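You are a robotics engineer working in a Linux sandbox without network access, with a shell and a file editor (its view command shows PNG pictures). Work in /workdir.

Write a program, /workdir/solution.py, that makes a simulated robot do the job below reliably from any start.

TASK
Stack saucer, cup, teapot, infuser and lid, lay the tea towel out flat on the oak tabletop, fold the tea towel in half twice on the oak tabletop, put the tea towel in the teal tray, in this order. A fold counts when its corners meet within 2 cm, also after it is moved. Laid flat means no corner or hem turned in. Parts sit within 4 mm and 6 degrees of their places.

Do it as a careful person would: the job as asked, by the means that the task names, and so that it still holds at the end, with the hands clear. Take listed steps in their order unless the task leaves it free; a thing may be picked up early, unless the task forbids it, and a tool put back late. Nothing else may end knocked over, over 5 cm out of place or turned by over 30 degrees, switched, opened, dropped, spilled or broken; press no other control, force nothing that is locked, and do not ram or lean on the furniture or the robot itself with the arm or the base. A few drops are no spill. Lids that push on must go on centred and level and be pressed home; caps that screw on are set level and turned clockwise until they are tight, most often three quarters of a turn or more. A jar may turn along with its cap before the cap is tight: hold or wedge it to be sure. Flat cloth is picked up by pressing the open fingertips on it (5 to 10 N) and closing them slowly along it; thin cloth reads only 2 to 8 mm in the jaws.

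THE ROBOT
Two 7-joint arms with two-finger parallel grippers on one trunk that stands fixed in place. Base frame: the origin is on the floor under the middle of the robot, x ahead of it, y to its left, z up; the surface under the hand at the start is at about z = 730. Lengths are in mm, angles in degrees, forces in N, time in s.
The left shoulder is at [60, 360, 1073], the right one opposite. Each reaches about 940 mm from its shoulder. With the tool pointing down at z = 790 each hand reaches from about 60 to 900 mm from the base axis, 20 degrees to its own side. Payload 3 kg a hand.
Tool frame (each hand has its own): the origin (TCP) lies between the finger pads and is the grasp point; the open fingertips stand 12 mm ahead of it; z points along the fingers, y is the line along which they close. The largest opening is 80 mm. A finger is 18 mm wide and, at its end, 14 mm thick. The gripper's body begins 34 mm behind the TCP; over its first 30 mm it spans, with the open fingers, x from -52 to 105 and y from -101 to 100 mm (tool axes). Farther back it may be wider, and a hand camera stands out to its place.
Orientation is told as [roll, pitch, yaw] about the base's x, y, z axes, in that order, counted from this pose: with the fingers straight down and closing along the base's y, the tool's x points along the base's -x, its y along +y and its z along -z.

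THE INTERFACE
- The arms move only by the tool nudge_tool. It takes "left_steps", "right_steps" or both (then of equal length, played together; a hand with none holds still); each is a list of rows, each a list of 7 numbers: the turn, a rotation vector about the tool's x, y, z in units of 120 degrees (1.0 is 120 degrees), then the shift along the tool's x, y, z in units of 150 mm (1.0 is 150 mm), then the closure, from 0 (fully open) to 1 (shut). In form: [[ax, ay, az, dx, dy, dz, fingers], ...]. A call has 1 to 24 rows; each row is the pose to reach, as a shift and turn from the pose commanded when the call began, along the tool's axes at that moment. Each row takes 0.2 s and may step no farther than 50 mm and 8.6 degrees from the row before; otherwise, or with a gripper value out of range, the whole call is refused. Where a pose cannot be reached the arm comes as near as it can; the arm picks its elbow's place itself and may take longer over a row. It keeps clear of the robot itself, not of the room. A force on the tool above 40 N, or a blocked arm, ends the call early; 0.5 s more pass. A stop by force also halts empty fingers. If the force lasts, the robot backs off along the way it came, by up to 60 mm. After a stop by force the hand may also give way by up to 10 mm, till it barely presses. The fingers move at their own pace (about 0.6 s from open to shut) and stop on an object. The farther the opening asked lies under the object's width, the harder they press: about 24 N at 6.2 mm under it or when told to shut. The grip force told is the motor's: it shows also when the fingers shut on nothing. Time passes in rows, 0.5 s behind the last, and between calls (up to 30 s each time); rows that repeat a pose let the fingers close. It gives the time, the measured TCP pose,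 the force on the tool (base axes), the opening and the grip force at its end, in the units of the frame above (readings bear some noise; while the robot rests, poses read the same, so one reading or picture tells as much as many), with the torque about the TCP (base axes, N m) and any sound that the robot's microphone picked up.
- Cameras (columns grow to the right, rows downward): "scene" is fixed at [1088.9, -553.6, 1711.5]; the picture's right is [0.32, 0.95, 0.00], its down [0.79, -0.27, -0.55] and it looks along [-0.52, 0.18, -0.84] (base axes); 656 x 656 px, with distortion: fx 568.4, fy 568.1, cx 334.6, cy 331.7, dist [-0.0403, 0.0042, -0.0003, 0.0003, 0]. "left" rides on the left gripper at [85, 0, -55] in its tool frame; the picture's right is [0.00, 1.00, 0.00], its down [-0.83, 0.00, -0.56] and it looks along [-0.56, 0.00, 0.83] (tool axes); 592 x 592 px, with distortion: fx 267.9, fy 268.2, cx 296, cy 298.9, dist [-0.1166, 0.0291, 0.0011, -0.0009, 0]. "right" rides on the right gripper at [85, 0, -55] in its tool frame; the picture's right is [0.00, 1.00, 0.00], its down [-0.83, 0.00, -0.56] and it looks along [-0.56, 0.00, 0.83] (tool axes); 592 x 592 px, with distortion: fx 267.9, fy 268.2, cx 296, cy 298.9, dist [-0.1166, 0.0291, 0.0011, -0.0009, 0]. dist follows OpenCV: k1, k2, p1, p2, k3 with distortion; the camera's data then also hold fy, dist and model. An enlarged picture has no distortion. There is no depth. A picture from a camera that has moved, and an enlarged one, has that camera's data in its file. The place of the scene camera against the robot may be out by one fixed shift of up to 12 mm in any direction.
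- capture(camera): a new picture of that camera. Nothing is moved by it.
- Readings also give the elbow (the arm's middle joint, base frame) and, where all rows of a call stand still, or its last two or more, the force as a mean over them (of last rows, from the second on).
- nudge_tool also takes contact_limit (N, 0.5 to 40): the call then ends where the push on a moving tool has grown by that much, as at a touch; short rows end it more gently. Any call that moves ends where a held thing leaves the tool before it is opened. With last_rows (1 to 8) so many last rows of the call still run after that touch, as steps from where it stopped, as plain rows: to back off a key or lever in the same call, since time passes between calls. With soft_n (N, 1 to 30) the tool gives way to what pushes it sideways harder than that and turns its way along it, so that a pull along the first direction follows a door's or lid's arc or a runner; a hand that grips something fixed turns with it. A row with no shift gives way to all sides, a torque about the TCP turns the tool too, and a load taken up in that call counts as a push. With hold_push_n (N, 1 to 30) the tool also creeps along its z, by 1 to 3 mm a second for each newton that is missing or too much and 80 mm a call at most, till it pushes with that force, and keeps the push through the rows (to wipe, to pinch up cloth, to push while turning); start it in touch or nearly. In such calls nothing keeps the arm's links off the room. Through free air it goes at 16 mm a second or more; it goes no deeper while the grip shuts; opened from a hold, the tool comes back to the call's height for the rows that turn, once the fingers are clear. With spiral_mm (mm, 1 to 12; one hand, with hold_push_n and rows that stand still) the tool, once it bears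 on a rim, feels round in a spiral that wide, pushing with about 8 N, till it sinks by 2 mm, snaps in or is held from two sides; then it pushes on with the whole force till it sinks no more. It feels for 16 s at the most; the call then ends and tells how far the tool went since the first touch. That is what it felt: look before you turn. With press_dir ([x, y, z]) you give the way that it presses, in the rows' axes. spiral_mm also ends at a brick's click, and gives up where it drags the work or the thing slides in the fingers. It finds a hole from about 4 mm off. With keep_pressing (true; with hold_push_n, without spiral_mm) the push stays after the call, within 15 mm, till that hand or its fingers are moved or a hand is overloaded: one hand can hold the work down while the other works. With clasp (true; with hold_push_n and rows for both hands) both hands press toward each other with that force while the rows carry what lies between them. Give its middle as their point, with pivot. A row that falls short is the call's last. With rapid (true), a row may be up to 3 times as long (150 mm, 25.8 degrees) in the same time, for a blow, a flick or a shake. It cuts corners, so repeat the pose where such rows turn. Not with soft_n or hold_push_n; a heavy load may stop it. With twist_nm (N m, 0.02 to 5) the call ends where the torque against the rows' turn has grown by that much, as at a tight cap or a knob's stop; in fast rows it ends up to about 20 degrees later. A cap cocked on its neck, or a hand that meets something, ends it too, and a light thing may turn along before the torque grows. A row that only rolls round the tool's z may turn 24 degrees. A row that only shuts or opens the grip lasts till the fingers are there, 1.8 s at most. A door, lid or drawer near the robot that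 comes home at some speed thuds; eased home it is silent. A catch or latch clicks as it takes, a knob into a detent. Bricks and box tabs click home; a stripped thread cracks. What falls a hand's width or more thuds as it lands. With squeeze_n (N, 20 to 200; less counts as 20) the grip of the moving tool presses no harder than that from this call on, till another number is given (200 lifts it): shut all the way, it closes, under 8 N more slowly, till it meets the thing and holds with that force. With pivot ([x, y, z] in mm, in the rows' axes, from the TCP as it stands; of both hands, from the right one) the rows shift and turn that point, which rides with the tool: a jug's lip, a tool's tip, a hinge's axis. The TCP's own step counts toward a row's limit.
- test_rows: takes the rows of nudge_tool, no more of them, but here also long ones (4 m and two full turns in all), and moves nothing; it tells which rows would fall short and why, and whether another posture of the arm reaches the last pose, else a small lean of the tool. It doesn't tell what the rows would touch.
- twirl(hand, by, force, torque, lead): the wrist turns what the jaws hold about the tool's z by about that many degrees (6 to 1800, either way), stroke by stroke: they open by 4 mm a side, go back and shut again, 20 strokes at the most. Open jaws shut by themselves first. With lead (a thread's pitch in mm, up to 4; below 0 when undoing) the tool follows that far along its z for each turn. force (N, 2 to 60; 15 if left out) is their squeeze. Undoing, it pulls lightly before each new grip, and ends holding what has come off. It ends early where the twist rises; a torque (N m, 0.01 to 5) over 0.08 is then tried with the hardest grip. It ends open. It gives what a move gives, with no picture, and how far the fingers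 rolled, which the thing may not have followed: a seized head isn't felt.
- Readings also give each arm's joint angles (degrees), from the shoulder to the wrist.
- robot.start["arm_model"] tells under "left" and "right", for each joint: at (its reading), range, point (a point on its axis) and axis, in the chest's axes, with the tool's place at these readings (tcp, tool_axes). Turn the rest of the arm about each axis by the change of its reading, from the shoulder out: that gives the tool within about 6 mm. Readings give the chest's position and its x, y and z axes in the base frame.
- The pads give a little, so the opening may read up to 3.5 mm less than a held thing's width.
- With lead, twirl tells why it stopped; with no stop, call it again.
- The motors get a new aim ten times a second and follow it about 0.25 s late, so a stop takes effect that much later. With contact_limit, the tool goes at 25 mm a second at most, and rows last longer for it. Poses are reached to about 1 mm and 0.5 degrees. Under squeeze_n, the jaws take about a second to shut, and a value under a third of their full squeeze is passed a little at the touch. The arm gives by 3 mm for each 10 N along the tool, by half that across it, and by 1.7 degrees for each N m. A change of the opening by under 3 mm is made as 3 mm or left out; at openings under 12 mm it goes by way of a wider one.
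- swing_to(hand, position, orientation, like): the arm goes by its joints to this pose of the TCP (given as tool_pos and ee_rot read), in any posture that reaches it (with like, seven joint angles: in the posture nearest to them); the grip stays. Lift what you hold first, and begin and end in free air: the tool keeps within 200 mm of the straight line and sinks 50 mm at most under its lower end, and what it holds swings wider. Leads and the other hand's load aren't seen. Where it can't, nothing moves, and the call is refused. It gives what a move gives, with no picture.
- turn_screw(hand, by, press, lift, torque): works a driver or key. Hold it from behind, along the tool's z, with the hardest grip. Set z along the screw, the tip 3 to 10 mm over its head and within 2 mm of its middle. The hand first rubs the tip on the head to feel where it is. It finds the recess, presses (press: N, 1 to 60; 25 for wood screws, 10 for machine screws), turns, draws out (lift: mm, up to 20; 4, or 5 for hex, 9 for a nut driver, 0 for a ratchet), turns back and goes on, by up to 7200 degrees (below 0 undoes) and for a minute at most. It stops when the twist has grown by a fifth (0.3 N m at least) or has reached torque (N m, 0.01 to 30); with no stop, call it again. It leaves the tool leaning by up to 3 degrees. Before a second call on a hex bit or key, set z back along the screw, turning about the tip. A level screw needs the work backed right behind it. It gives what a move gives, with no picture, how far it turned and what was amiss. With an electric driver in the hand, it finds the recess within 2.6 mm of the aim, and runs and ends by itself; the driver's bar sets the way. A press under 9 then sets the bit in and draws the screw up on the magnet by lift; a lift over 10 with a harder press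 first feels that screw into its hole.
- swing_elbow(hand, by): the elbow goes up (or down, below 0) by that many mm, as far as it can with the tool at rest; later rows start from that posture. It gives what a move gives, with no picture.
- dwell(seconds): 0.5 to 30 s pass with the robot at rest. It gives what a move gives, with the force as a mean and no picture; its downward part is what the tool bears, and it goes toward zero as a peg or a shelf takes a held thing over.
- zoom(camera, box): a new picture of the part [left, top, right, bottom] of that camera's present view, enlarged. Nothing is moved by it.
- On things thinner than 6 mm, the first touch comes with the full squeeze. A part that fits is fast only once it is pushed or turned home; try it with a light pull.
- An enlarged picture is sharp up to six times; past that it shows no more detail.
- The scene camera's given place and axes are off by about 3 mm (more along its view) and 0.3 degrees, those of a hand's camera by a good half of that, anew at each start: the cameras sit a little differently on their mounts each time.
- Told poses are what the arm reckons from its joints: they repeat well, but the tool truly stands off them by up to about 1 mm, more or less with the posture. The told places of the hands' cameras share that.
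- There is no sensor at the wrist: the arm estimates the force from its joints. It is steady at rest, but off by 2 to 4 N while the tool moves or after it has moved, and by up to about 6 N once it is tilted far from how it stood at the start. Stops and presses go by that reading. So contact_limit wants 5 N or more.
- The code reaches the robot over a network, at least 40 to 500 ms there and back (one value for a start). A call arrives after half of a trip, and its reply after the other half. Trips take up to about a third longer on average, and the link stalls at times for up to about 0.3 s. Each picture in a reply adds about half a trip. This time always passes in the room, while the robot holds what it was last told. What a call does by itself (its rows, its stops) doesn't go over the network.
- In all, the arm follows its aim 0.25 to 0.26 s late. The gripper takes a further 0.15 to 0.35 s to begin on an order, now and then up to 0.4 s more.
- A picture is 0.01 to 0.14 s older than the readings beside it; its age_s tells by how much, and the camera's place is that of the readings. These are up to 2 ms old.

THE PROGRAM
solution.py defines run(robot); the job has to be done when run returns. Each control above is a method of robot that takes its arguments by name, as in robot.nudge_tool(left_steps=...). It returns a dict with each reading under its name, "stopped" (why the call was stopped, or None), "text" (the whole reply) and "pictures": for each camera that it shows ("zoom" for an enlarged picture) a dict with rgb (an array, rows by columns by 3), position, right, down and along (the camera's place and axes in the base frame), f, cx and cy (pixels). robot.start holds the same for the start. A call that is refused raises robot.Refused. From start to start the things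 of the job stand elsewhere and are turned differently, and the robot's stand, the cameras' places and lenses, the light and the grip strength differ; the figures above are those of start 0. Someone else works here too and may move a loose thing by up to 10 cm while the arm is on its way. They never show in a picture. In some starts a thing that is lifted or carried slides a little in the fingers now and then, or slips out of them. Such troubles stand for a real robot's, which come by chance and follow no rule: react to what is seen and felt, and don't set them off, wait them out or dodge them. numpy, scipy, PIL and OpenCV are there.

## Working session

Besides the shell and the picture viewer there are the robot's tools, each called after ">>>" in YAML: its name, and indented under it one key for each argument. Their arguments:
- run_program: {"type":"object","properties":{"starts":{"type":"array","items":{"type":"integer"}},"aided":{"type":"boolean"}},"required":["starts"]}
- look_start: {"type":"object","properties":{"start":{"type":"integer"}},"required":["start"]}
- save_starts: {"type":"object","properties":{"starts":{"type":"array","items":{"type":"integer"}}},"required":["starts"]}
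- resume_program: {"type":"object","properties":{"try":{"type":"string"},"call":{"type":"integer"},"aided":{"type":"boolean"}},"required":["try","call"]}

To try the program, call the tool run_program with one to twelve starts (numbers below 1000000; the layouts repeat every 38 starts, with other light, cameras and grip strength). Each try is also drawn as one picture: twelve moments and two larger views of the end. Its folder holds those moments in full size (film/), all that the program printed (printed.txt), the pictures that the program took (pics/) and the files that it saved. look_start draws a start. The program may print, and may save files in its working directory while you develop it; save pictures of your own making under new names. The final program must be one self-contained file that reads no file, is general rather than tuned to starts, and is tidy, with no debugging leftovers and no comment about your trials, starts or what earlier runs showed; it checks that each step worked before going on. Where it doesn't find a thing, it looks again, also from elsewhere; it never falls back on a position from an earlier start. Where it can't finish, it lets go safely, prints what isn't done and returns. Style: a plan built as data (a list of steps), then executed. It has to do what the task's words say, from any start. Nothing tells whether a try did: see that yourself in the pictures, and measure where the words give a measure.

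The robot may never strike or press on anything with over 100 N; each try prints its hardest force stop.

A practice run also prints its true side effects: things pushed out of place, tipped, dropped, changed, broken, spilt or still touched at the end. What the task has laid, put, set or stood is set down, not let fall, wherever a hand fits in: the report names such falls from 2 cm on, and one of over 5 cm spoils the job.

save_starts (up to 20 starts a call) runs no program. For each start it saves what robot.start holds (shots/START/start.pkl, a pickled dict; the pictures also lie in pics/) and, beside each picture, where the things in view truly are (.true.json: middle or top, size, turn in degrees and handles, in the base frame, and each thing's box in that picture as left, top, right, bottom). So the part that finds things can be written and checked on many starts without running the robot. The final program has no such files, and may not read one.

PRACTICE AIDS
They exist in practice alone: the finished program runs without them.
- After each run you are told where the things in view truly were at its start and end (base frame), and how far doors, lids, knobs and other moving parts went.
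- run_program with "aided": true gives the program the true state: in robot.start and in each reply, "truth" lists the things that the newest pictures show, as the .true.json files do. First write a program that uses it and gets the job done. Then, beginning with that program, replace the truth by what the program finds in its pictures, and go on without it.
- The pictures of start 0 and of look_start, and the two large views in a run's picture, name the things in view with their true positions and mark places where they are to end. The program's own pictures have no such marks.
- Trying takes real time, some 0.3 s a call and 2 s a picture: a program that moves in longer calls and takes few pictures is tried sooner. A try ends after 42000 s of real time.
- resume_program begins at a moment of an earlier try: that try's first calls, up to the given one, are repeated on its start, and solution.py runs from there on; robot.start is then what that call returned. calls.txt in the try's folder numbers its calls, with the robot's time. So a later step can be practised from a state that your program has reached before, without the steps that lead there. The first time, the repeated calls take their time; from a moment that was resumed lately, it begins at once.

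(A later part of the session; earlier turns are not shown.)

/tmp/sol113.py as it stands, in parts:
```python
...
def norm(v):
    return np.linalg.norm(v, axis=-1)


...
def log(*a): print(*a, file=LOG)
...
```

```bash
cd /workdir; grep -E "> (STEP|FAILED|MISS|flat|pinch|fold |ends|tilt|crown|stretch|edge|share|within|boarding|lowest|air|level|tips|laid|draw)" runs/072_start617/log.txt | cut -c6-230 | sed -n 1,95p
```

```text
STEP find the table and the things on it 0.00 0
STEP stand the cup on the saucer 17.00 24
STEP stand the teapot on the cup 63.30 86
STEP put the infuser in the teapot 120.20 157
STEP put the lid on the infuser 161.40 216
STEP find where the teal tray leaves room 213.70 273
STEP lay the tea towel out flat 218.20 278
pinch 0.00 ((7.20 18.40)) TRUE[[-87,33,6],[-141,-3,16],[-36,-60,34],[34,76,1]] 0.24
lowest [653.3, -62.3, 1201.1] LOW3[655,-62,1199] next+68 True length 331.80
lowest [653.4, -65.9, 1202.3] LOW3[653,-65,1199] next+69 True length 331.07
air 12.00 1.90 l:c1@51 r:c3@23 sides[107,256,119,193] 
level l:c1@61 r:c3@23 sides[129,266,226,327]
lowest [698.1, 9.0, 1160.6] LOW1[697,9,1161] next+60 True length 420.80
air 0.00 1.90 l:c1@22 r:c3@23 sides[79,266,176,357] 
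level l:c1@22 r:c3@23 sides[223,380,227,382]
stretch 478.10 TRUE[[-245,20,116],[-177,177,284],[-244,-162,106],[-313,-324,284]] 0.22
crown l:c1@23 r:c3@22 sides[239,388,250,389] left -1.0
tips ([-179.8, -200.5, 0.0] [-125.4, 2.3, 0.0]) (([-125.0, -184.0] 96 108) ([-51.0, -209.0] 49 36) ([14.0, -251.0] 99 29) ([59.0, -216.0] 123 29) ([128.0, 138.0] 54 31) ([-111.0, 36.0] 96 104)) TRUE[[-115,37,1],[69,108,63],[-
pinch 0.00 ((2.90 4.70)) TRUE[[-109,23,1],[69,108,63],[-128,-186,1],[-17,-231,36]] 0.45
stretch 231.36 TRUE[[72,-152,396],[41,88,432],[82,98,58],[37,-157,68]] 0.08
edge l:c1@22 r:c0@30 sides[244,376,259,329] left -0.00 (79 -146)
share 275.00 TRUE[[-353,-143,12],[-362,85,48],[1,87,3],[-31,-170,1]] 0.84
laid outline(71% sure 1.00) TRUE[[-290,-153,-114],[-338,85,-80],[-2,87,3],[-34,-170,1]] 0.73
draw -2.72 [-25.5, -48.7, 0.0] [103.0, -36.0, 0.0]
flat [-78.2, -35.4, 0.0] -1.04 [398.9, 271.8] [6.6, 4.8, 16.4, 4.5] 11.69 [5.9, 7.8, 15.8, 2.9] TRUE[[-278,-164,2],[-275,105,1],[117,100,3],[98,-159,1]] 0.99
FAILED lay the tea towel out flat a corner or hem of the towel is turned in 422.30
STEP lay the tea towel out flat 422.30 878
pinch 0.00 ((2.10 40.10) (2.20 40.10)) TRUE[[-296,-144,-30],[-294,127,-30],[34,118,1],[23,-136,1]] 0.86
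stretch 236.81 TRUE[[138,-164,69],[87,98,71],[87,96,408],[108,-167,408]] 0.08
edge l:c2@20 r:c3@30 sides[266,337,264,340] None 0.00 (2 -128)
share 280.00 TRUE[[-3,-190,1],[7,82,10],[-319,95,25],[-310,-166,15]] 0.85
laid outline(76% sure 1.00) TRUE[[-3,-191,1],[7,82,10],[-294,95,-95],[-315,-170,-93]] 0.77
draw -2.39 [-14.7, -54.0, 0.0] [103.0, -36.0, 0.0]
flat [-77.3, -39.4, 0.0] 0.38 [399.2, 274.9] [4.8, 2.2, 8.2, 2.8] 5.59 [6.0, 1.6, 7.1, 1.6] TRUE[[118,-173,1],[114,99,10],[-279,94,4],[-269,-173,13]] 1.0
STEP fold the tea towel in half 521.30 1050
ends ([-77.8, -155.9, 0.0] [-78.9, 77.0, 0.0]) TRUE[[118,-173,1],[114,99,10],[-279,94,4],[-269,-173,13]] 1.0
pinch 3.30 ((3.80 0.40) (3.80 0.60)) TRUE[[103,-175,1],[98,98,10],[-262,95,4],[-252,-175,13]] 0.93
MISS pinched [[180,-137,1],[177,136,10],[-183,136,4],[-174,-135,13]] f1 [354,360] max 454 top 17 w [3.8, 3.8] t 546.5
MISS down [[5,-139,1],[-3,135,1],[-7,138,5],[4,-133,15]] f1 [15,6] max 276 top 29 w [3.8, 3.8] t 554.3
tilt 35.00 (35.00 35.00)
fold [-61.9, -25.4, 2.0] [-62.2, -25.3, 0.0] 1.01 [200.9, 279.1] [7.7, 3.0, 1.3, 1.9] 5.28 1.02 279.06 TRUE[[-153,-164,1],[-161,110,1],[-165,113,5],[-154,-158,15]] 0.52
MISS fold [[5,-139,1],[-3,135,1],[-7,138,5],[4,-133,15]] f1 [15,6] max 276 top 15 w [] t 569.1
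STEP fold the tea towel in half again 569.10 1131
within 14.73 [-62.2, -25.3, 0.0] 1.01
ends ([-135.7, -26.7, 0.0] [21.2, -24.3, 0.0]) TRUE[[-153,-164,1],[-161,110,1],[-165,113,5],[-154,-158,15]] 0.52
pinch 1.50 ((3.40 34.70) (3.80 39.90)) TRUE[[-155,-146,1],[-162,92,1],[-165,93,4],[-156,-136,15]] 0.45
MISS pinched [[122,3,1],[-116,-1,1],[-117,-4,4],[112,2,15]] f1 [17,4] max 239 top 25 w [3.4, 3.8] t 597.6
MISS down [[-2,-2,1],[-9,-3,2],[-10,-7,5],[21,11,1]] f1 [26,5] max 35 top 34 w [3.4, 3.1] t 605.8
tilt 35.00 (34.75 32.41)
fold [-29.0, -59.8, 2.0] [-28.9, -59.5, 0.0] 11.14 [145.6, 204.0] [8.3, 6.9, 6.2, 7.9] 5.54 1.06 206.16 TRUE[[-81,-159,1],[-80,-164,3],[-73,-168,10],[-58,-144,1]] 0.27
MISS fold [[-8,0,1],[-7,-5,3],[0,-10,10],[15,15,1]] f1 [27,11] max 30 top 22 w [] t 627.5
STEP put the tea towel in the teal tray 627.50 1246
MISS slid [[-8,-1,1],[-7,-5,4],[0,-10,11],[14,16,1]] f1 [28,11] max 30 top 23 w [] t 674.5
pinch 5.30 ((4.60 0.10)) TRUE[[-189,-12,1],[-193,-12,3],[-203,-29,9],[-176,-36,1]] 0.27
pinch 2.00 ((7.50 0.10)) TRUE[[-189,-12,1],[-193,-12,3],[-203,-29,9],[-176,-36,1]] 0.27
MISS scoop [[-10,0,1],[-10,-5,3],[9,-11,9],[11,16,1]] f1 [27,21] max 29 top 23 w [7.5] t 693.6
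fold [-96.0, -77.9, 2.0] [-95.7, -78.3, 0.0] -86.86 [145.7, 205.3] [10.7, 8.4, 9.3, 7.1] 7.90 1.06 209.26 TRUE[[-189,-12,1],[-193,-12,3],[-203,-29,9],[-176,-36,1]] 0.27
MISS fold [[-10,0,1],[-10,-5,3],[9,-11,9],[11,16,1]] f1 [27,21] max 29 top 23 w [] t 702.8
pinch 5.30 ((5.20 0.00)) TRUE[[-187,-24,1],[-192,-24,3],[-201,-41,9],[-174,-48,1]] 0.28
pinch 2.00 ((1.20 0.10)) TRUE[[-187,-24,1],[-191,-24,3],[-201,-41,9],[-174,-48,1]] 0.28
MISS scoop [[-10,0,1],[-10,-5,3],[9,-11,9],[11,16,1]] f1 [27,21] max 29 top 23 w [1.2] t 720.0
fold [-92.6, -100.5, 2.0] [-92.6, -100.7, 0.0] -87.42 [146.1, 204.9] [11.2, 8.0, 9.3, 6.3] 8.35 1.06 208.28 TRUE[[-185,-34,1],[-190,-33,3],[-200,-51,9],[-173,-58,1]] 0.28
MISS fold [[-11,0,1],[-10,-5,3],[9,-11,9],[12,16,1]] f1 [28,22] max 30 top 23 w [] t 729.3
FAILED put the tea towel in the teal tray the hands do not get to the towel 729.30
STEP lay the tea towel out flat 729.30 1401
pinch 0.00 ((2.90 14.50)) TRUE[[-174,-27,1],[-178,-26,3],[-186,-39,11],[-163,-52,1]] 0.27
lowest [671.9, 3.6, 1223.2] LOW0[649,-50,1211] next+15 False length 310.84
lowest [651.6, -48.5, 1212.3] LOW0[649,-51,1211] next+15 True length 319.53
air 0.00 1.90 l:c1@163 r:c0@21 sides[194,34,161,66] 
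level l:c2@175 r:c0@21 sides[257,105,150,371]
lowest [621.0, -19.0, 1138.1] LOW2[621,-21,1137] next+89 True length 438.51
air 0.00 0.00 l:c2@28 r:c0@22 sides[199,247,101,345] 
FAILED lay the tea towel out flat the hanging corner was not gripped 826.00
STEP lay the tea towel out flat 826.00 1618
lowest [682.0, -21.4, 1128.9] LOW2[681,-22,1127] next+88 True length 448.90
air 0.00 1.90 l:c2@21 r:c0@22 sides[248,236,85,369] 
level l:c2@20 r:c0@22 sides[236,195,81,337]
stretch 479.31 TRUE[[-310,-323,289],[-283,-147,94],[-181,173,292],[-245,-14,122]] 0.18
crown l:c2@20 r:c0@22 sides[264,389,260,357] left -1.0
tips ([-179.8, -200.5, 0.0] [-125.4, 2.3, 0.0]) (([-150.0, -159.0] 99 109) ([-15.0, -277.0] 99 50) ([-2.0, -291.0] 28 40) ([55.0, -297.0] 103 25) ([116.0, 132.0] 67 21) ([-120.0, -7.0] 113 67)) TRUE[[-2,-295,5],[-153,-158,1],
pinch 0.00 ((1.60 40.20)) TRUE[[0,-291,5],[-163,-145,1],[67,103,74],[-112,-6,9]] 0.5
stretch 249.87 TRUE[[105,-197,74],[82,62,80],[79,83,442],[73,-187,402]] 0.11
edge l:c2@17 r:c3@29 sides[260,362,272,329] left -0.00 (38 -154)
share 265.00 TRUE[[18,-202,5],[24,63,12],[-323,77,56],[-345,-176,14]] 0.89
laid outline(80% sure 1.00) TRUE[[18,-200,4],[21,63,12],[-297,79,-78],[-303,-185,-79]] 0.8
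draw -2.75 [3.3, -68.2, 0.0] [103.0, -43.3, 0.0]
flat [-77.3, -47.3, 0.0] 0.11 [398.8, 273.3] [3.2, 1.5, 4.9, 4.4] 3.43 [3.9, 1.7, 3.9, 2.2] TRUE[[120,-182,1],[111,88,12],[-278,88,5],[-274,-181,9]] 1.0
STEP fold the tea towel in half 951.30 1897
ends ([-77.9, -163.0, 0.0] [-78.8, 68.3, 0.0]) TRUE[[120,-182,1],[111,88,12],[-278,88,5],[-274,-181,9]] 1.0
pinch 3.30 ((3.10 1.50) (3.10 2.40)) TRUE[[105,-185,1],[97,88,12],[-260,89,5],[-255,-182,9]] 0.93
MISS pinched [[183,-138,1],[176,135,12],[-181,137,5],[-177,-134,9]] f1 [360,356] max 455 top 18 w [3.1, 3.1] t 974.2
MISS down [[11,-141,5],[-7,132,1],[-8,139,6],[4,-130,13]] f1 [16,9] max 281 top 31 w [3.1, 3.1] t 982.3
tilt 35.00 (35.00 35.00)
fold [-59.4, -27.8, 2.0] [-59.4, -27.1, 0.0] 2.73 [199.4, 281.1] [6.8, 3.9, 1.8, 3.9] 4.87 1.02 282.96 TRUE[[-145,-172,5],[-163,102,1],[-164,109,6],[-152,-160,13]] 0.52
MISS fold [[11,-141,5],[-7,132,1],[-8,139,6],[4,-130,13]] f1 [16,9] max 281 top 15 w [] t 997.9
```

```bash
cd /workdir; cat > /tmp/curl.py <<'E'
import glob,re,sys,numpy as np,ast
# grip history of each corner against its height and its shortfall on the flat towel
rows=[]
for f in sorted(sum([glob.glob('/workdir/runs/%s_*/log.txt'%r) for r in sys.argv[1:]],[])):
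    L=open(f).read().split('\n'); hist=['','','','']; n=0; name=f.split('/')[3][:12].replace('_start','/'); first=None
    for l in L:
        m=re.search(r'> air [-\d.]+ ([\d.]+) l:c(\d)@(\d+) r:c(\d)@(\d+)',l)
        if m and float(m[1])>0.6:
            for c,d in ((m[2],m[3]),(m[4],m[5])):
                if int(d)<35 and not hist[int(c)].endswith('a'): hist[int(c)]+='a'
        m=re.search(r'> (crown) l:c(\d)@(\d+) r:c(\d)@(\d+)',l)
        if m:
            for c,d in ((m[2],m[3]),(m[4],m[5])):
                if int(d)<45: hist[int(c)]+='D'
        m=re.search(r'> (edge) l:c(\d)@(\d+) r:c(\d)@(\d+)',l)
        if m:
            for c,d in ((m[2],m[3]),(m[4],m[5])):
                if int(d)<55 and not hist[int(c)].endswith('e'): hist[int(c)]+='e'
        m=re.search(r'> flat .*TRUE(\[\[.*?\]\]) ([\d.]+)',l)
        if m and float(m[2])>0.93:
            C=np.array(ast.literal_eval(m[1]),float); n+=1
            R=np.array([[-196,-135],[-196,135],[196,135],[196,-135]],float); P=C[:,:2]-C[:,:2].mean(0)
            best=None
            for mir in (1,-1):
                Q=R*(1,mir); a=np.arctan2(np.sum(Q[:,0]*P[:,1]-Q[:,1]*P[:,0]),np.sum(Q*P)); Rm=np.array([[np.cos(a),-np.sin(a)],[np.sin(a),np.cos(a)]]); Q=Q@Rm.T
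                e=np.sum((Q-P)**2)
                if best is None or e<best[0]: best=(e,mir,Q)
            r=np.sum((P-best[2])*best[2],1)/np.linalg.norm(best[2],axis=1)
            if n<=4: print(name,n,'face%+d'%best[1],' '.join('%-8s z%2d r%3d |'%(hist[i][-8:],C[i,2],r[i]-r.max()) for i in range(4)))
E
python /tmp/curl.py 069 072 113 | head -100
```

```text
069/570 1 face+1 e        z 1 r -7 | aDe      z 1 r-12 |          z 1 r  0 | aD       z 1 r-34 |
069/570 2 face-1 eaDe     z 1 r -7 | aDe      z 1 r-16 | aD       z 1 r  0 | aD       z23 r-29 |
069/570 3 face-1 eaDeaDe  z 1 r -4 | aDe      z 5 r -8 | aDaD     z 2 r  0 | aD       z18 r-15 |
069/570 4 face-1 DeaDeaDe z 1 r -4 | aDe      z 1 r -6 | aDaDaD   z 1 r  0 | aD       z20 r-12 |
069/571 1 face+1 e        z 1 r -5 | aDe      z 1 r -3 |          z 1 r -6 | aD       z 1 r  0 |
069/571 2 face+1 eae      z 1 r -3 | aDeaDe   z 1 r -1 |          z 1 r -2 | aDaD     z11 r  0 |
069/572 1 face+1          z 1 r  0 | aDaD     z 1 r -2 | e        z 1 r -2 | aDeaDe   z 1 r -3 |
069/572 2 face+1          z 1 r  0 | aDaD     z 1 r -2 | e        z 2 r -2 | aDeaDe   z 1 r -2 |
069/572 3 face+1          z 1 r  0 | aDaD     z 1 r -1 | e        z 1 r  0 | aDeaDe   z 1 r -2 |
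069/572 4 face+1 aD       z 1 r  0 | aDaD     z 1 r -5 | eaDe     z 1 r -2 | aDeaDe   z 1 r -6 |
069/573 1 face-1          z 7 r -3 | aDeaDaD  z 1 r  0 | e        z 1 r -3 | aDaDaDe  z 7 r -2 |
069/573 2 face-1 aDe      z 1 r -4 | DeaDaDae z 3 r -7 | eD       z 1 r  0 | aDaDaDe  z 8 r -9 |
069/573 3 face-1 aDeaD    z 7 r  0 | DeaDaDae z 1 r -7 | eDaDe    z 1 r -2 | aDaDaDe  z 7 r -8 |
069/574 1 face+1 e        z 1 r -4 | aDe      z 1 r-13 |          z 1 r  0 | D        z 6 r-34 |
069/574 2 face+1 e        z 1 r -6 | aDeaDe   z 1 r-11 |          z 1 r  0 | DaD      z 3 r-33 |
069/574 3 face-1 eaDe     z 5 r -5 | aDeaDe   z 5 r-10 | aD       z 1 r  0 | DaD      z22 r-23 |
069/574 4 face+1 eaDe     z 1 r -3 | eaDeaDaD z 1 r  0 | aDe      z 1 r -3 | aDaDeaDe z 1 r -2 |
069/575 1 face+1 e        z 1 r -1 | aDeaDe   z 1 r -2 |          z 1 r  0 | aDaD     z18 r -5 |
069/575 2 face-1 eaDe     z 4 r-10 | aDeaDe   z 2 r-20 | aD       z 8 r  0 | aDaD     z 1 r-40 |
069/575 3 face-1 eaDeaDe  z 1 r -6 | aDeaDe   z 4 r-15 | aDaD     z 7 r  0 | aDaD     z 1 r-34 |
069/575 4 face-1 DeaDeaDe z 1 r -8 | aDeaDe   z 7 r-21 | aDaDaD   z10 r  0 | aDaD     z 1 r-45 |
069/577 1 face+1          z11 r -3 | aDaD     z 1 r  0 | e        z 2 r -4 | aDaDe    z 1 r  0 |
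069/577 2 face+1 e        z 7 r -5 | aDaDaDe  z 1 r  0 | e        z 3 r -5 | aDaDeaD  z 1 r  0 |
069/577 3 face-1 e        z 1 r -1 | aDaDaDe  z 2 r  0 | e        z 1 r -1 | aDaDeaDe z 1 r  0 |
069/577 4 face+1 e        z 6 r  0 | aDaDaDe  z 1 r -1 | e        z 1 r  0 | aDaDeaDe z 1 r -1 |
069/578 1 face-1 eaDaDaD  z 2 r  0 | aDeaDe   z14 r-15 | aDeaDaDe z 1 r -7 | aDaDe    z 1 r-10 |
069/578 2 face+1 eaDaDaDe z 1 r  0 | DeaDeaDe z 4 r -4 | aDeaDaDe z 4 r  0 | aDaDeaD  z18 r -6 |
069/578 3 face-1 DeaDaDaD z 6 r  0 | DeaDeaDe z 1 r-68 | eaDaDaDe z 1 r-15 | DaDeaDae z 1 r-30 |
069/579 1 face-1 e        z 1 r -3 | aDe      z 1 r  0 |          z 2 r -1 |          z 2 r  0 |
069/579 2 face-1 e        z 2 r  0 | aDe      z 1 r -6 | aDe      z 1 r -2 | e        z 1 r -4 |
069/579 3 face-1 eaDe     z 1 r -2 | aDe      z 1 r -6 | aDeaD    z 2 r  0 | e        z 1 r -7 |
069/579 4 face-1 eaDe     z 1 r -1 | aDe      z 1 r -3 | aDeaD    z 2 r  0 | e        z 1 r -3 |
069/582 1 face-1 e        z 5 r -2 | aDDaDe   z 1 r  0 | e        z 1 r  0 | aDeaDD   z 1 r  0 |
069/582 2 face+1 e        z 1 r -5 | DaDeaDaD z 4 r -1 | e        z 2 r -4 | aDDaDaDe z 1 r  0 |
069/596 1 face-1 e        z 2 r -6 | aDDDaDe  z 1 r -1 | e        z 1 r -6 | DeaDaDaD z 5 r  0 |
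069/596 2 face+1 e        z 1 r -6 | aDDDaDe  z 1 r -1 | e        z 1 r -4 | eaDaDaDe z 1 r  0 |
069/596 3 face+1 e        z 1 r -8 | eaDaDaDe z 1 r -2 | e        z 1 r -7 | DeaDaDaD z 3 r  0 |
072/608 1 face+1 e        z 1 r -6 | aDe      z 1 r -6 |          z 1 r  0 | aD       z 1 r-17 |
072/608 2 face+1 e        z 1 r -4 | aDeaDe   z 1 r -1 |          z 1 r  0 | aDaD     z 1 r -4 |
072/608 3 face-1 eaD      z 1 r  0 | aDeaDe   z 1 r -9 | aDe      z 1 r -3 | aDaDe    z 9 r-10 |
072/608 4 face-1 eaDaD    z 1 r  0 | aDeaDe   z 1 r -7 | aDeaDe   z 1 r -1 | aDaDe    z11 r-10 |
072/609 1 face+1 e        z 1 r -4 | aDe      z 1 r -1 |          z 1 r -4 | aD       z 4 r  0 |
072/609 2 face+1 e        z 1 r  0 | aDeaD    z 1 r  0 | e        z 2 r -1 | aDaDe    z 1 r -1 |
072/609 3 face+1 e        z 1 r -4 | aDeaDaDe z 1 r -1 | e        z 2 r -3 | aDaDeaD  z 2 r  0 |
072/610 1 face+1 e        z 1 r -5 | aDe      z 1 r -6 |          z 1 r  0 | aD       z 2 r-11 |
072/610 2 face-1 e        z 1 r -2 | aDeaDe   z 1 r  0 |          z 1 r  0 | aDaD     z 1 r -1 |
072/610 3 face-1 eaDe     z 1 r -3 | aDeaDe   z 1 r -6 | aD       z 4 r  0 | aDaD     z 1 r -8 |
072/611 1 face+1 e        z 1 r -2 | aDe      z 1 r -1 |          z 1 r  0 | aD       z 6 r -1 |
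072/611 2 face-1 e        z 8 r  0 | aDe      z 1 r -5 | aDe      z 1 r -1 | aDae     z 1 r -4 |
072/612 1 face+1 e        z 1 r -1 | aDaDe    z 1 r -1 |          z 1 r  0 | DaD      z 1 r  0 |
072/612 2 face-1 eaDe     z 6 r -2 | aDaDe    z 1 r -8 | aD       z 1 r  0 | DaD      z20 r-19 |
072/612 3 face-1 eaDe     z 5 r  0 | aDaDe    z 1 r -8 | aD       z 1 r  0 | DaD      z20 r-19 |
072/612 4 face-1 eaDeaDe  z 6 r -1 | aDaDe    z 2 r-10 | aDaD     z 1 r  0 | DaD      z15 r-21 |
072/613 1 face+1 e        z 1 r  0 | aDaDaDe  z 1 r -2 |          z 5 r -1 | aDaDaD   z 3 r  0 |
072/613 2 face-1 eaD      z 1 r  0 | aDaDaDea z13 r -6 | aDe      z 1 r -2 | aDaDaDe  z 2 r -4 |
072/615 1 face+1          z12 r -7 | aD       z 1 r  0 | ae       z 1 r -7 | aDe      z 3 r -2 |
072/615 2 face+1 e        z 5 r -5 | aDeaDaDe z 1 r -1 | ae       z 1 r -4 | DeaDaDaD z 1 r  0 |
072/617 1 face+1 e        z 2 r -3 | aDe      z 1 r -6 |          z 3 r  0 | aD       z 1 r-15 |
072/617 2 face-1 e        z 1 r -1 | aDe      z10 r -2 | e        z 4 r  0 | aDe      z13 r -6 |
072/617 3 face-1 eaD      z 1 r  0 | aDe      z12 r -7 | eaDe     z 5 r -2 | aDe      z 9 r -5 |
072/617 4 face-1 eaDaD    z 3 r  0 | aDe      z16 r-10 | eaDeaDe  z 6 r -1 | aDe      z 8 r -7 |
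072/620 1 face+1 e        z 5 r -3 | aDe      z 1 r -2 |          z 1 r  0 | aD       z 1 r -4 |
072/620 2 face-1 eaD      z 1 r  0 | aDe      z 5 r -5 | aDe      z 1 r  0 | aDe      z 2 r -4 |
072/623 1 face+1 e        z 1 r -4 | aDe      z 1 r  0 |          z 1 r -2 | aD       z 1 r  0 |
072/623 2 face+1 e        z 1 r -2 | aDeaD    z 1 r  0 | e        z 1 r -1 | aDaDe    z 1 r  0 |
072/623 3 face+1 e        z 1 r -5 | aDeaDaDe z 1 r  0 | e        z 1 r -4 | aDaDeaD  z 1 r  0 |
072/634 1 face+1 e        z 1 r -3 | aDe      z 1 r -6 |          z 1 r  0 | aD       z 1 r -5 |
072/634 2 face-1 e        z 1 r -3 | aDeaD    z 1 r  0 | e        z 1 r -4 | aDaDe    z 1 r -2 |
072/634 3 face-1 eaD      z 1 r  0 | aDeaD    z 1 r -5 | eaDe     z 1 r  0 | aDaDe    z 1 r -5 |
072/634 4 face-1 eaDaDe   z 1 r  0 | aDeaDaDe z 1 r -3 | eaDeaDe  z 6 r  0 | aDaDeaD  z 1 r-13 |
072/640 1 face+1          z 1 r -1 | aD       z 1 r  0 | e        z 1 r  0 | aDe      z 1 r -1 |
072/640 2 face+1 a        z 9 r -5 | aDaD     z 1 r  0 | e        z 1 r -5 | aDeaDe   z 3 r -1 |
072/640 3 face+1 aDe      z 6 r -2 | aDaDe    z 1 r -3 | eaD      z 2 r  0 | aDeaDe   z 1 r -5 |
072/640 4 face+1 aDe      z 9 r-13 | aDaDeaD  z 1 r  0 | eaDe     z 1 r -7 | DeaDeaDe z 1 r -5 |
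113/571 1 face+1 e        z 1 r -7 | aDe      z 1 r -2 |          z 1 r -6 | aD       z 2 r  0 |
113/571 2 face+1 e        z 1 r -5 | aDeaD    z 1 r  0 | e        z 1 r -6 | aDDe     z 1 r  0 |
113/578 1 face+1 e        z 2 r -1 | aDeaDe   z 1 r -1 |          z 1 r  0 | aDaD     z 1 r  0 |
113/578 2 face-1 eaDe     z 1 r -2 | aDeaDe   z 1 r -7 | aD       z 1 r  0 | aDaD     z 4 r -5 |
113/578 3 face+1 eaDe     z 1 r -4 | eaDeaDaD z 5 r  0 | aDe      z 1 r -2 | DeaDeaDe z 1 r -3 |
113/579 1 face+1 e        z 1 r -1 | aDe      z 1 r -2 |          z 1 r  0 | aD       z 1 r  0 |
113/579 2 face-1 eaDe     z 1 r -3 | aDe      z 2 r -7 | aD       z 1 r  0 | aDa      z14 r -9 |
113/579 3 face+1 eaDe     z 1 r  0 | aDe      z 1 r -4 | aDaDe    z 1 r -1 | aDae     z 1 r -4 |
113/602 1 face+1          z 1 r -4 | aD       z 1 r  0 | e        z 3 r -5 | aDe      z 2 r -2 |
113/602 2 face-1 aDe      z 1 r -1 | aDe      z 2 r -4 | eaD      z 8 r  0 | aDe      z11 r -5 |
113/610 1 face-1 e        z 1 r -4 | aDaDe    z 1 r  0 | e        z 1 r -4 | aDeaD    z 1 r  0 |
113/610 2 face+1 eaDe     z 1 r -3 | aDaDe    z 6 r -4 | eaDaD    z 3 r  0 | aDeaDa   z 1 r -3 |
113/612 1 face+1 e        z 1 r -3 | aDe      z 1 r-10 |          z 1 r  0 | aD       z 3 r-30 |
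113/612 2 face+1 e        z 1 r -1 | aDe      z 1 r -9 |          z 1 r  0 | aD       z 2 r-27 |
113/612 3 face+1 e        z 1 r -2 | aDe      z 1 r -8 |          z 1 r  0 | aD       z 2 r-26 |
113/612 4 face+1 e        z 1 r -2 | aDeaDe   z 1 r -7 |          z 3 r  0 | aDaD     z 1 r-26 |
113/613 1 face+1 e        z 1 r -1 | aDe      z 1 r -2 |          z 1 r -2 | aD       z 6 r  0 |
113/613 2 face+1 e        z 1 r -1 | aDeaDaDe z 3 r -1 |          z 1 r  0 | aDaD     z 5 r  0 |
113/613 3 face+1 e        z 2 r -7 | aDaDeaDe z 2 r-10 |          z 1 r  0 | aDaDaD   z 1 r-23 |
113/613 4 face+1 e        z 2 r -5 | aDaDeaDe z 2 r -7 |          z 1 r  0 | aDaDaD   z 1 r-17 |
113/615 1 face+1          z11 r -6 | aD       z 1 r  0 | e        z 1 r -7 | aDe      z 1 r -2 |
113/615 2 face+1 e        z 5 r -4 | aDaDe    z 1 r  0 | e        z 6 r -1 | aDeD     z 1 r  0 |
113/615 3 face+1 ea       z 2 r -3 | aDaDeaD  z 1 r  0 | e        z 2 r -6 | aDeDaDe  z 1 r  0 |
113/617 1 face+1          z 1 r  0 | aD       z10 r  0 | e        z 1 r  0 | aDe      z 1 r  0 |
113/617 2 face-1 aDDe     z 4 r -4 | aDaDe    z 0 r  0 | eaDa     z 1 r -3 | aDeaD    z 1 r -2 |
113/620 1 face+1 aDeaDe   z 1 r -8 | aDaDe    z 4 r-18 | eaDaD    z 1 r  0 | aDeaD    z 7 r-40 |
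```

```bash
cd /workdir; for f in $(grep -l "MISS stroked" runs/*/log.txt); do echo "== $f"; grep -E "> flat|MISS stroked" $f | grep -B1 -A1 "stroked" | grep "> flat" | sed -E 's/.*\] ([0-9.]+ \[[^]]*\]) TRUE/\1 /' | cut -c1-150 | head -8; done 2>/dev/null | head -90
```

```text
== runs/086_start674/log.txt
25.65 [3.7, 4.1, 19.7, 5.9] [[110,106,1],[64,-121,1],[-277,-169,3],[-285,103,1]] 1.0
24.94 [6.2, 3.8, 19.8, 7.4] [[141,80,1],[90,-147,1],[-253,-181,4],[-249,91,1]] 0.99
23.33 [4.7, 2.9, 23.5, 8.5] [[207,22,1],[132,-196,1],[-206,-204,3],[-182,66,1]] 0.96
== runs/113_start612/log.txt
18.70 [4.5, 5.0, 26.7, 8.2] [[-274,-159,1],[-275,110,1],[115,110,1],[88,-130,3]] 0.99
17.24 [4.1, 3.9, 26.6, 8.0] [[-255,-170,1],[-249,100,1],[137,92,1],[108,-150,2]] 0.99
16.58 [4.8, 4.8, 27.6, 7.6] [[-212,-194,1],[-193,74,1],[191,44,1],[149,-196,2]] 0.98
17.18 [5.0, 3.7, 25.4, 5.0] [[-276,-155,1],[-278,116,1],[113,112,3],[88,-129,1]] 0.99
15.04 [4.1, 3.1, 24.3, 5.2] [[-255,-168,1],[-250,104,1],[138,92,3],[111,-151,1]] 1.0
14.73 [5.1, 3.5, 24.8, 6.3] [[-222,-187,1],[-206,84,1],[181,54,3],[143,-186,1]] 1.0
16.73 [2.1, 2.6, 24.9, 4.1] [[-280,-154,1],[-279,119,1],[110,110,8],[86,-129,2]] 0.98
14.48 [3.9, 2.6, 24.6, 4.0] [[-275,-157,1],[-271,116,1],[116,105,8],[92,-136,1]] 1.0
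== runs/113_start613/log.txt
14.04 [4.8, 4.2, 19.6, 4.4] [[-278,-125,2],[-276,144,2],[120,141,1],[93,-119,1]] 0.99
10.15 [4.8, 2.8, 16.3, 4.7] [[-278,-125,2],[-276,144,2],[120,141,1],[100,-120,1]] 0.99
9.89 [4.6, 3.3, 17.6, 5.1] [[-259,-136,2],[-248,134,2],[145,119,1],[119,-141,1]] 1.0
== runs/113_start620/log.txt
19.36 [3.9, 2.7, 22.9, 5.5] [[-280,-165,1],[-276,106,4],[122,105,1],[81,-141,7]] 1.0
19.25 [4.0, 3.8, 18.2, 5.8] [[-237,-192,1],[-220,78,4],[175,58,1],[124,-186,8]] 1.0
```

```bash
cd /workdir; for r in 069_start574 113_start612 069_start570 072_start608 072_start610; do echo == $r; grep -E "> (pinch|air|level|crown|edge|flat|lowest|stretch)" runs/$r/log.txt | cut -c6-170 | awk '/^flat/{print; exit} {print}'; done
```

```text
== 069_start574
pinch 0.00 ((2.10 39.10)) TRUE[[-99,20,6],[-126,-49,1],[-26,-62,31],[70,109,1]] 0.22
lowest [535.8, -240.7, 1148.3] LOW1[534,-243,1145] next+74 True length 433.57
air 0.00 1.80 l:c1@19 r:c3@36 sides[142,218,218,337] 
level l:c1@18 r:c3@38 sides[235,390,198,304]
crown cost (4.31 824.76) (left) 0.00
stretch 436.32 TRUE[[-204,-35,109],[-226,122,284],[-128,-192,90],[-126,-289,253]] 0.21
crown l:c1@19 r:c3@38 sides[236,382,189,302] left -1.0
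pinch 0.00 ((2.40 39.10)) TRUE[[-100,29,1],[20,189,62],[-26,-152,1],[88,-147,5]] 0.47
stretch 225.13 TRUE[[45,-118,405],[45,102,426],[43,75,61],[37,-127,83]] 0.09
edge l:c1@19 r:c0@27 sides[221,366,203,322] left -0.00 (111 147)
flat [-75.8, -25.4, 0.0] -0.17 [396.0, 272.1] [2.6, 2.2, 26.1, 5.5] 17.88 [3.8, 6.1, 25.5, 2.3] TRUE[[-277,-159,1],[-277,114,1],[118,114,1],[86,-129,6]] 1.0
== 113_start612
pinch 14.00 ((4.80 8.70)) TRUE[[-94,21,6],[-122,-49,1],[-27,-63,30],[67,102,1]] 0.22
lowest [555.0, -188.4, 1129.5] LOW1[556,-190,1127] next+92 True length 450.65
air 0.00 1.90 l:c1@22 r:c3@32 sides[118,237,232,327] 
level l:c1@22 r:c3@35 sides[186,386,234,315]
stretch 443.77 TRUE[[-191,-35,111],[-208,128,285],[-138,-175,56],[-94,-304,244]] 0.23
crown l:c1@21 r:c3@35 sides[239,386,232,315] left -1.0
pinch 14.00 ((2.60 10.40)) TRUE[[-73,17,1],[38,192,58],[-51,-165,1],[149,-208,14]] 0.54
stretch 371.11 TRUE[[-42,15,160],[15,110,305],[123,-270,283],[148,-227,98]] 0.19
pinch 14.00 ((2.20 30.90)) TRUE[[-40,79,1],[-262,32,60],[-217,-296,5],[24,-246,42]] 0.79
stretch 242.12 TRUE[[77,-150,411],[59,116,422],[72,108,69],[40,-132,87]] 0.09
edge l:c1@17 r:c0@23 sides[266,353,242,326] left -0.00 (0 4)
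flat [-73.9, -27.5, 0.0] -0.39 [397.7, 272.0] [4.8, 2.3, 27.5, 10.9] 18.70 [4.5, 5.0, 26.7, 8.2] TRUE[[-274,-159,1],[-275,110,1],[115,110,1],[88,-130,3]] 0.99
== 069_start570
pinch 0.00 ((2.30 38.10)) TRUE[[-70,5,8],[-109,-59,1],[-28,-38,29],[112,89,1]] 0.26
lowest [526.0, -239.7, 1144.7] LOW1[526,-238,1144] next+87 True length 437.30
air 0.00 2.10 l:c1@21 r:c3@30 sides[140,207,208,323] 
level l:c1@21 r:c3@30 sides[236,391,199,309]
crown cost (3.60 666.26) (left) 0.00
stretch 430.30 TRUE[[-161,-35,129],[-204,140,286],[-83,-165,87],[-104,-287,257]] 0.27
crown l:c1@21 r:c3@25 sides[239,384,210,288] left -1.0
pinch 0.00 ((0.00 29.80)) TRUE[[-101,74,1],[41,208,66],[-1,-131,1],[137,-115,2]] 0.5
pinch 0.00 ((2.30 23.80)) TRUE[[-89,62,1],[41,208,66],[-1,-131,1],[137,-115,2]] 0.49
stretch 235.71 TRUE[[98,-162,399],[81,87,416],[54,60,88],[89,-149,75]] 0.1
edge l:c1@21 r:c0@26 sides[250,330,212,324] left -0.00 (58 -162)
flat [-81.7, -47.2, 0.0] -0.04 [402.0, 276.1] [7.8, 5.9, 30.0, 8.2] 21.14 [7.9, 6.9, 24.7, 5.0] TRUE[[-277,-179,1],[-284,91,1],[110,97,1],[81,-147,1]] 1.0
== 072_start608
pinch 0.00 ((2.70 9.20)) TRUE[[-80,3,7],[-119,-61,1],[-37,-42,31],[104,81,1]] 0.25
lowest [528.6, -244.8, 1143.2] LOW1[529,-247,1144] next+85 True length 439.09
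air 0.00 1.90 l:c1@20 r:c3@31 sides[141,202,217,323] 
level l:c1@20 r:c3@27 sides[229,391,213,314]
stretch 451.68 TRUE[[-192,-102,126],[-209,73,280],[-145,-248,75],[-99,-378,253]] 0.22
crown l:c1@20 r:c3@28 sides[233,386,225,317] left -1.0
pinch 0.00 ((2.70 11.60)) TRUE[[-67,-25,1],[36,136,55],[-29,-198,1],[132,-246,1]] 0.5
stretch 241.53 TRUE[[95,-165,400],[81,83,395],[96,78,59],[92,-184,77]] 0.08
edge l:c1@20 r:c0@28 sides[248,336,262,323] left -0.00 (47 179)
flat [-75.1, -44.6, 0.0] 0.31 [397.6, 274.0] [6.7, 0.3, 15.4, 5.0] 11.78 [7.0, 5.3, 17.1, 3.7] TRUE[[-271,-178,1],[-278,93,1],[118,98,1],[103,-163,1]] 0.98
== 072_start610
pinch 0.00 ((4.50 25.00)) TRUE[[-127,43,16],[-142,-46,1],[-65,-15,50],[13,158,1]] 0.23
lowest [602.8, 78.7, 1229.3] LOW3[603,76,1225] next+51 True length 301.94
lowest [602.2, 77.4, 1227.4] LOW3[603,75,1225] next+51 True length 303.78
air 0.00 2.10 l:c3@23 r:c1@44 sides[88,239,126,308] 
level l:c3@23 r:c1@44 sides[94,262,203,201]
lowest [552.0, -29.6, 1100.8] LOW1[553,-29,1102] next+75 True length 435.55
air 0.00 1.80 l:c3@23 r:c1@18 sides[137,257,183,362] 
level l:c3@22 r:c1@19 sides[269,279,226,389]
stretch 478.85 TRUE[[-211,-162,98],[-311,-319,287],[-175,-1,136],[-175,179,281]] 0.28
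crown l:c3@23 r:c1@19 sides[265,377,230,388] left -1.0
pinch 0.00 ((2.40 25.40)) TRUE[[-168,-134,1],[18,-257,18],[-4,-49,1],[70,108,61]] 0.54
stretch 311.30 TRUE[[103,-73,279],[153,-99,84],[-81,201,110],[-64,214,312]] 0.15
pinch 0.00 ((2.80 5.00)) TRUE[[-159,-210,31],[81,-122,1],[-117,176,27],[-309,29,-47]] 0.85
stretch 228.11 TRUE[[73,-149,393],[82,90,397],[82,77,63],[85,-188,76]] 0.07
edge l:c1@30 r:c0@32 sides[239,334,265,319] None -0.00 (4 -111)
flat [-81.7, -35.8, 0.0] 0.31 [396.2, 268.5] [1.5, 3.9, 13.5, 3.5] 11.30 [2.5, 3.8, 6.2, 2.9] TRUE[[-281,-176,1],[-282,96,1],[115,101,1],[104,-173,2]] 0.98
```

```bash
cd /workdir; cat > /tmp/flatpics.py <<'E'
import sys,re,cv2,numpy as np
ims=[]
for spec in sys.argv[1:]:
    run,k=spec.split(':'); last=None; n=0
    for l in open('/workdir/runs/%s/log.txt'%run):
        m=re.match(r'#(\d+) capture (left|right)',l)
        if m: last=int(m[1])
        if '> flat' in l:
            n+=1
            if n==int(k):
                im=cv2.imread('/workdir/runs/%s/shots/%03d.png'%(run,last)); g=im[120:472,60:532]
                lab=cv2.cvtColor(g,cv2.COLOR_BGR2LAB); lab[...,0]=cv2.createCLAHE(3.0,(4,4)).apply(lab[...,0]); g=cv2.cvtColor(lab,cv2.COLOR_LAB2BGR)
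                cv2.putText(g,spec,(5,15),0,0.5,(0,0,255),1); ims.append(g)
while len(ims)%3: ims.append(ims[0]*0)
cv2.imwrite('/workdir/view/a.png',np.vstack([np.hstack(ims[i:i+3]) for i in range(0,len(ims),3)]))
E
python /tmp/flatpics.py 072_start609:1 072_start609:3 072_start617:4 069_start574:1 069_start574:3 113_start615:1
```

```text
(no output)
```

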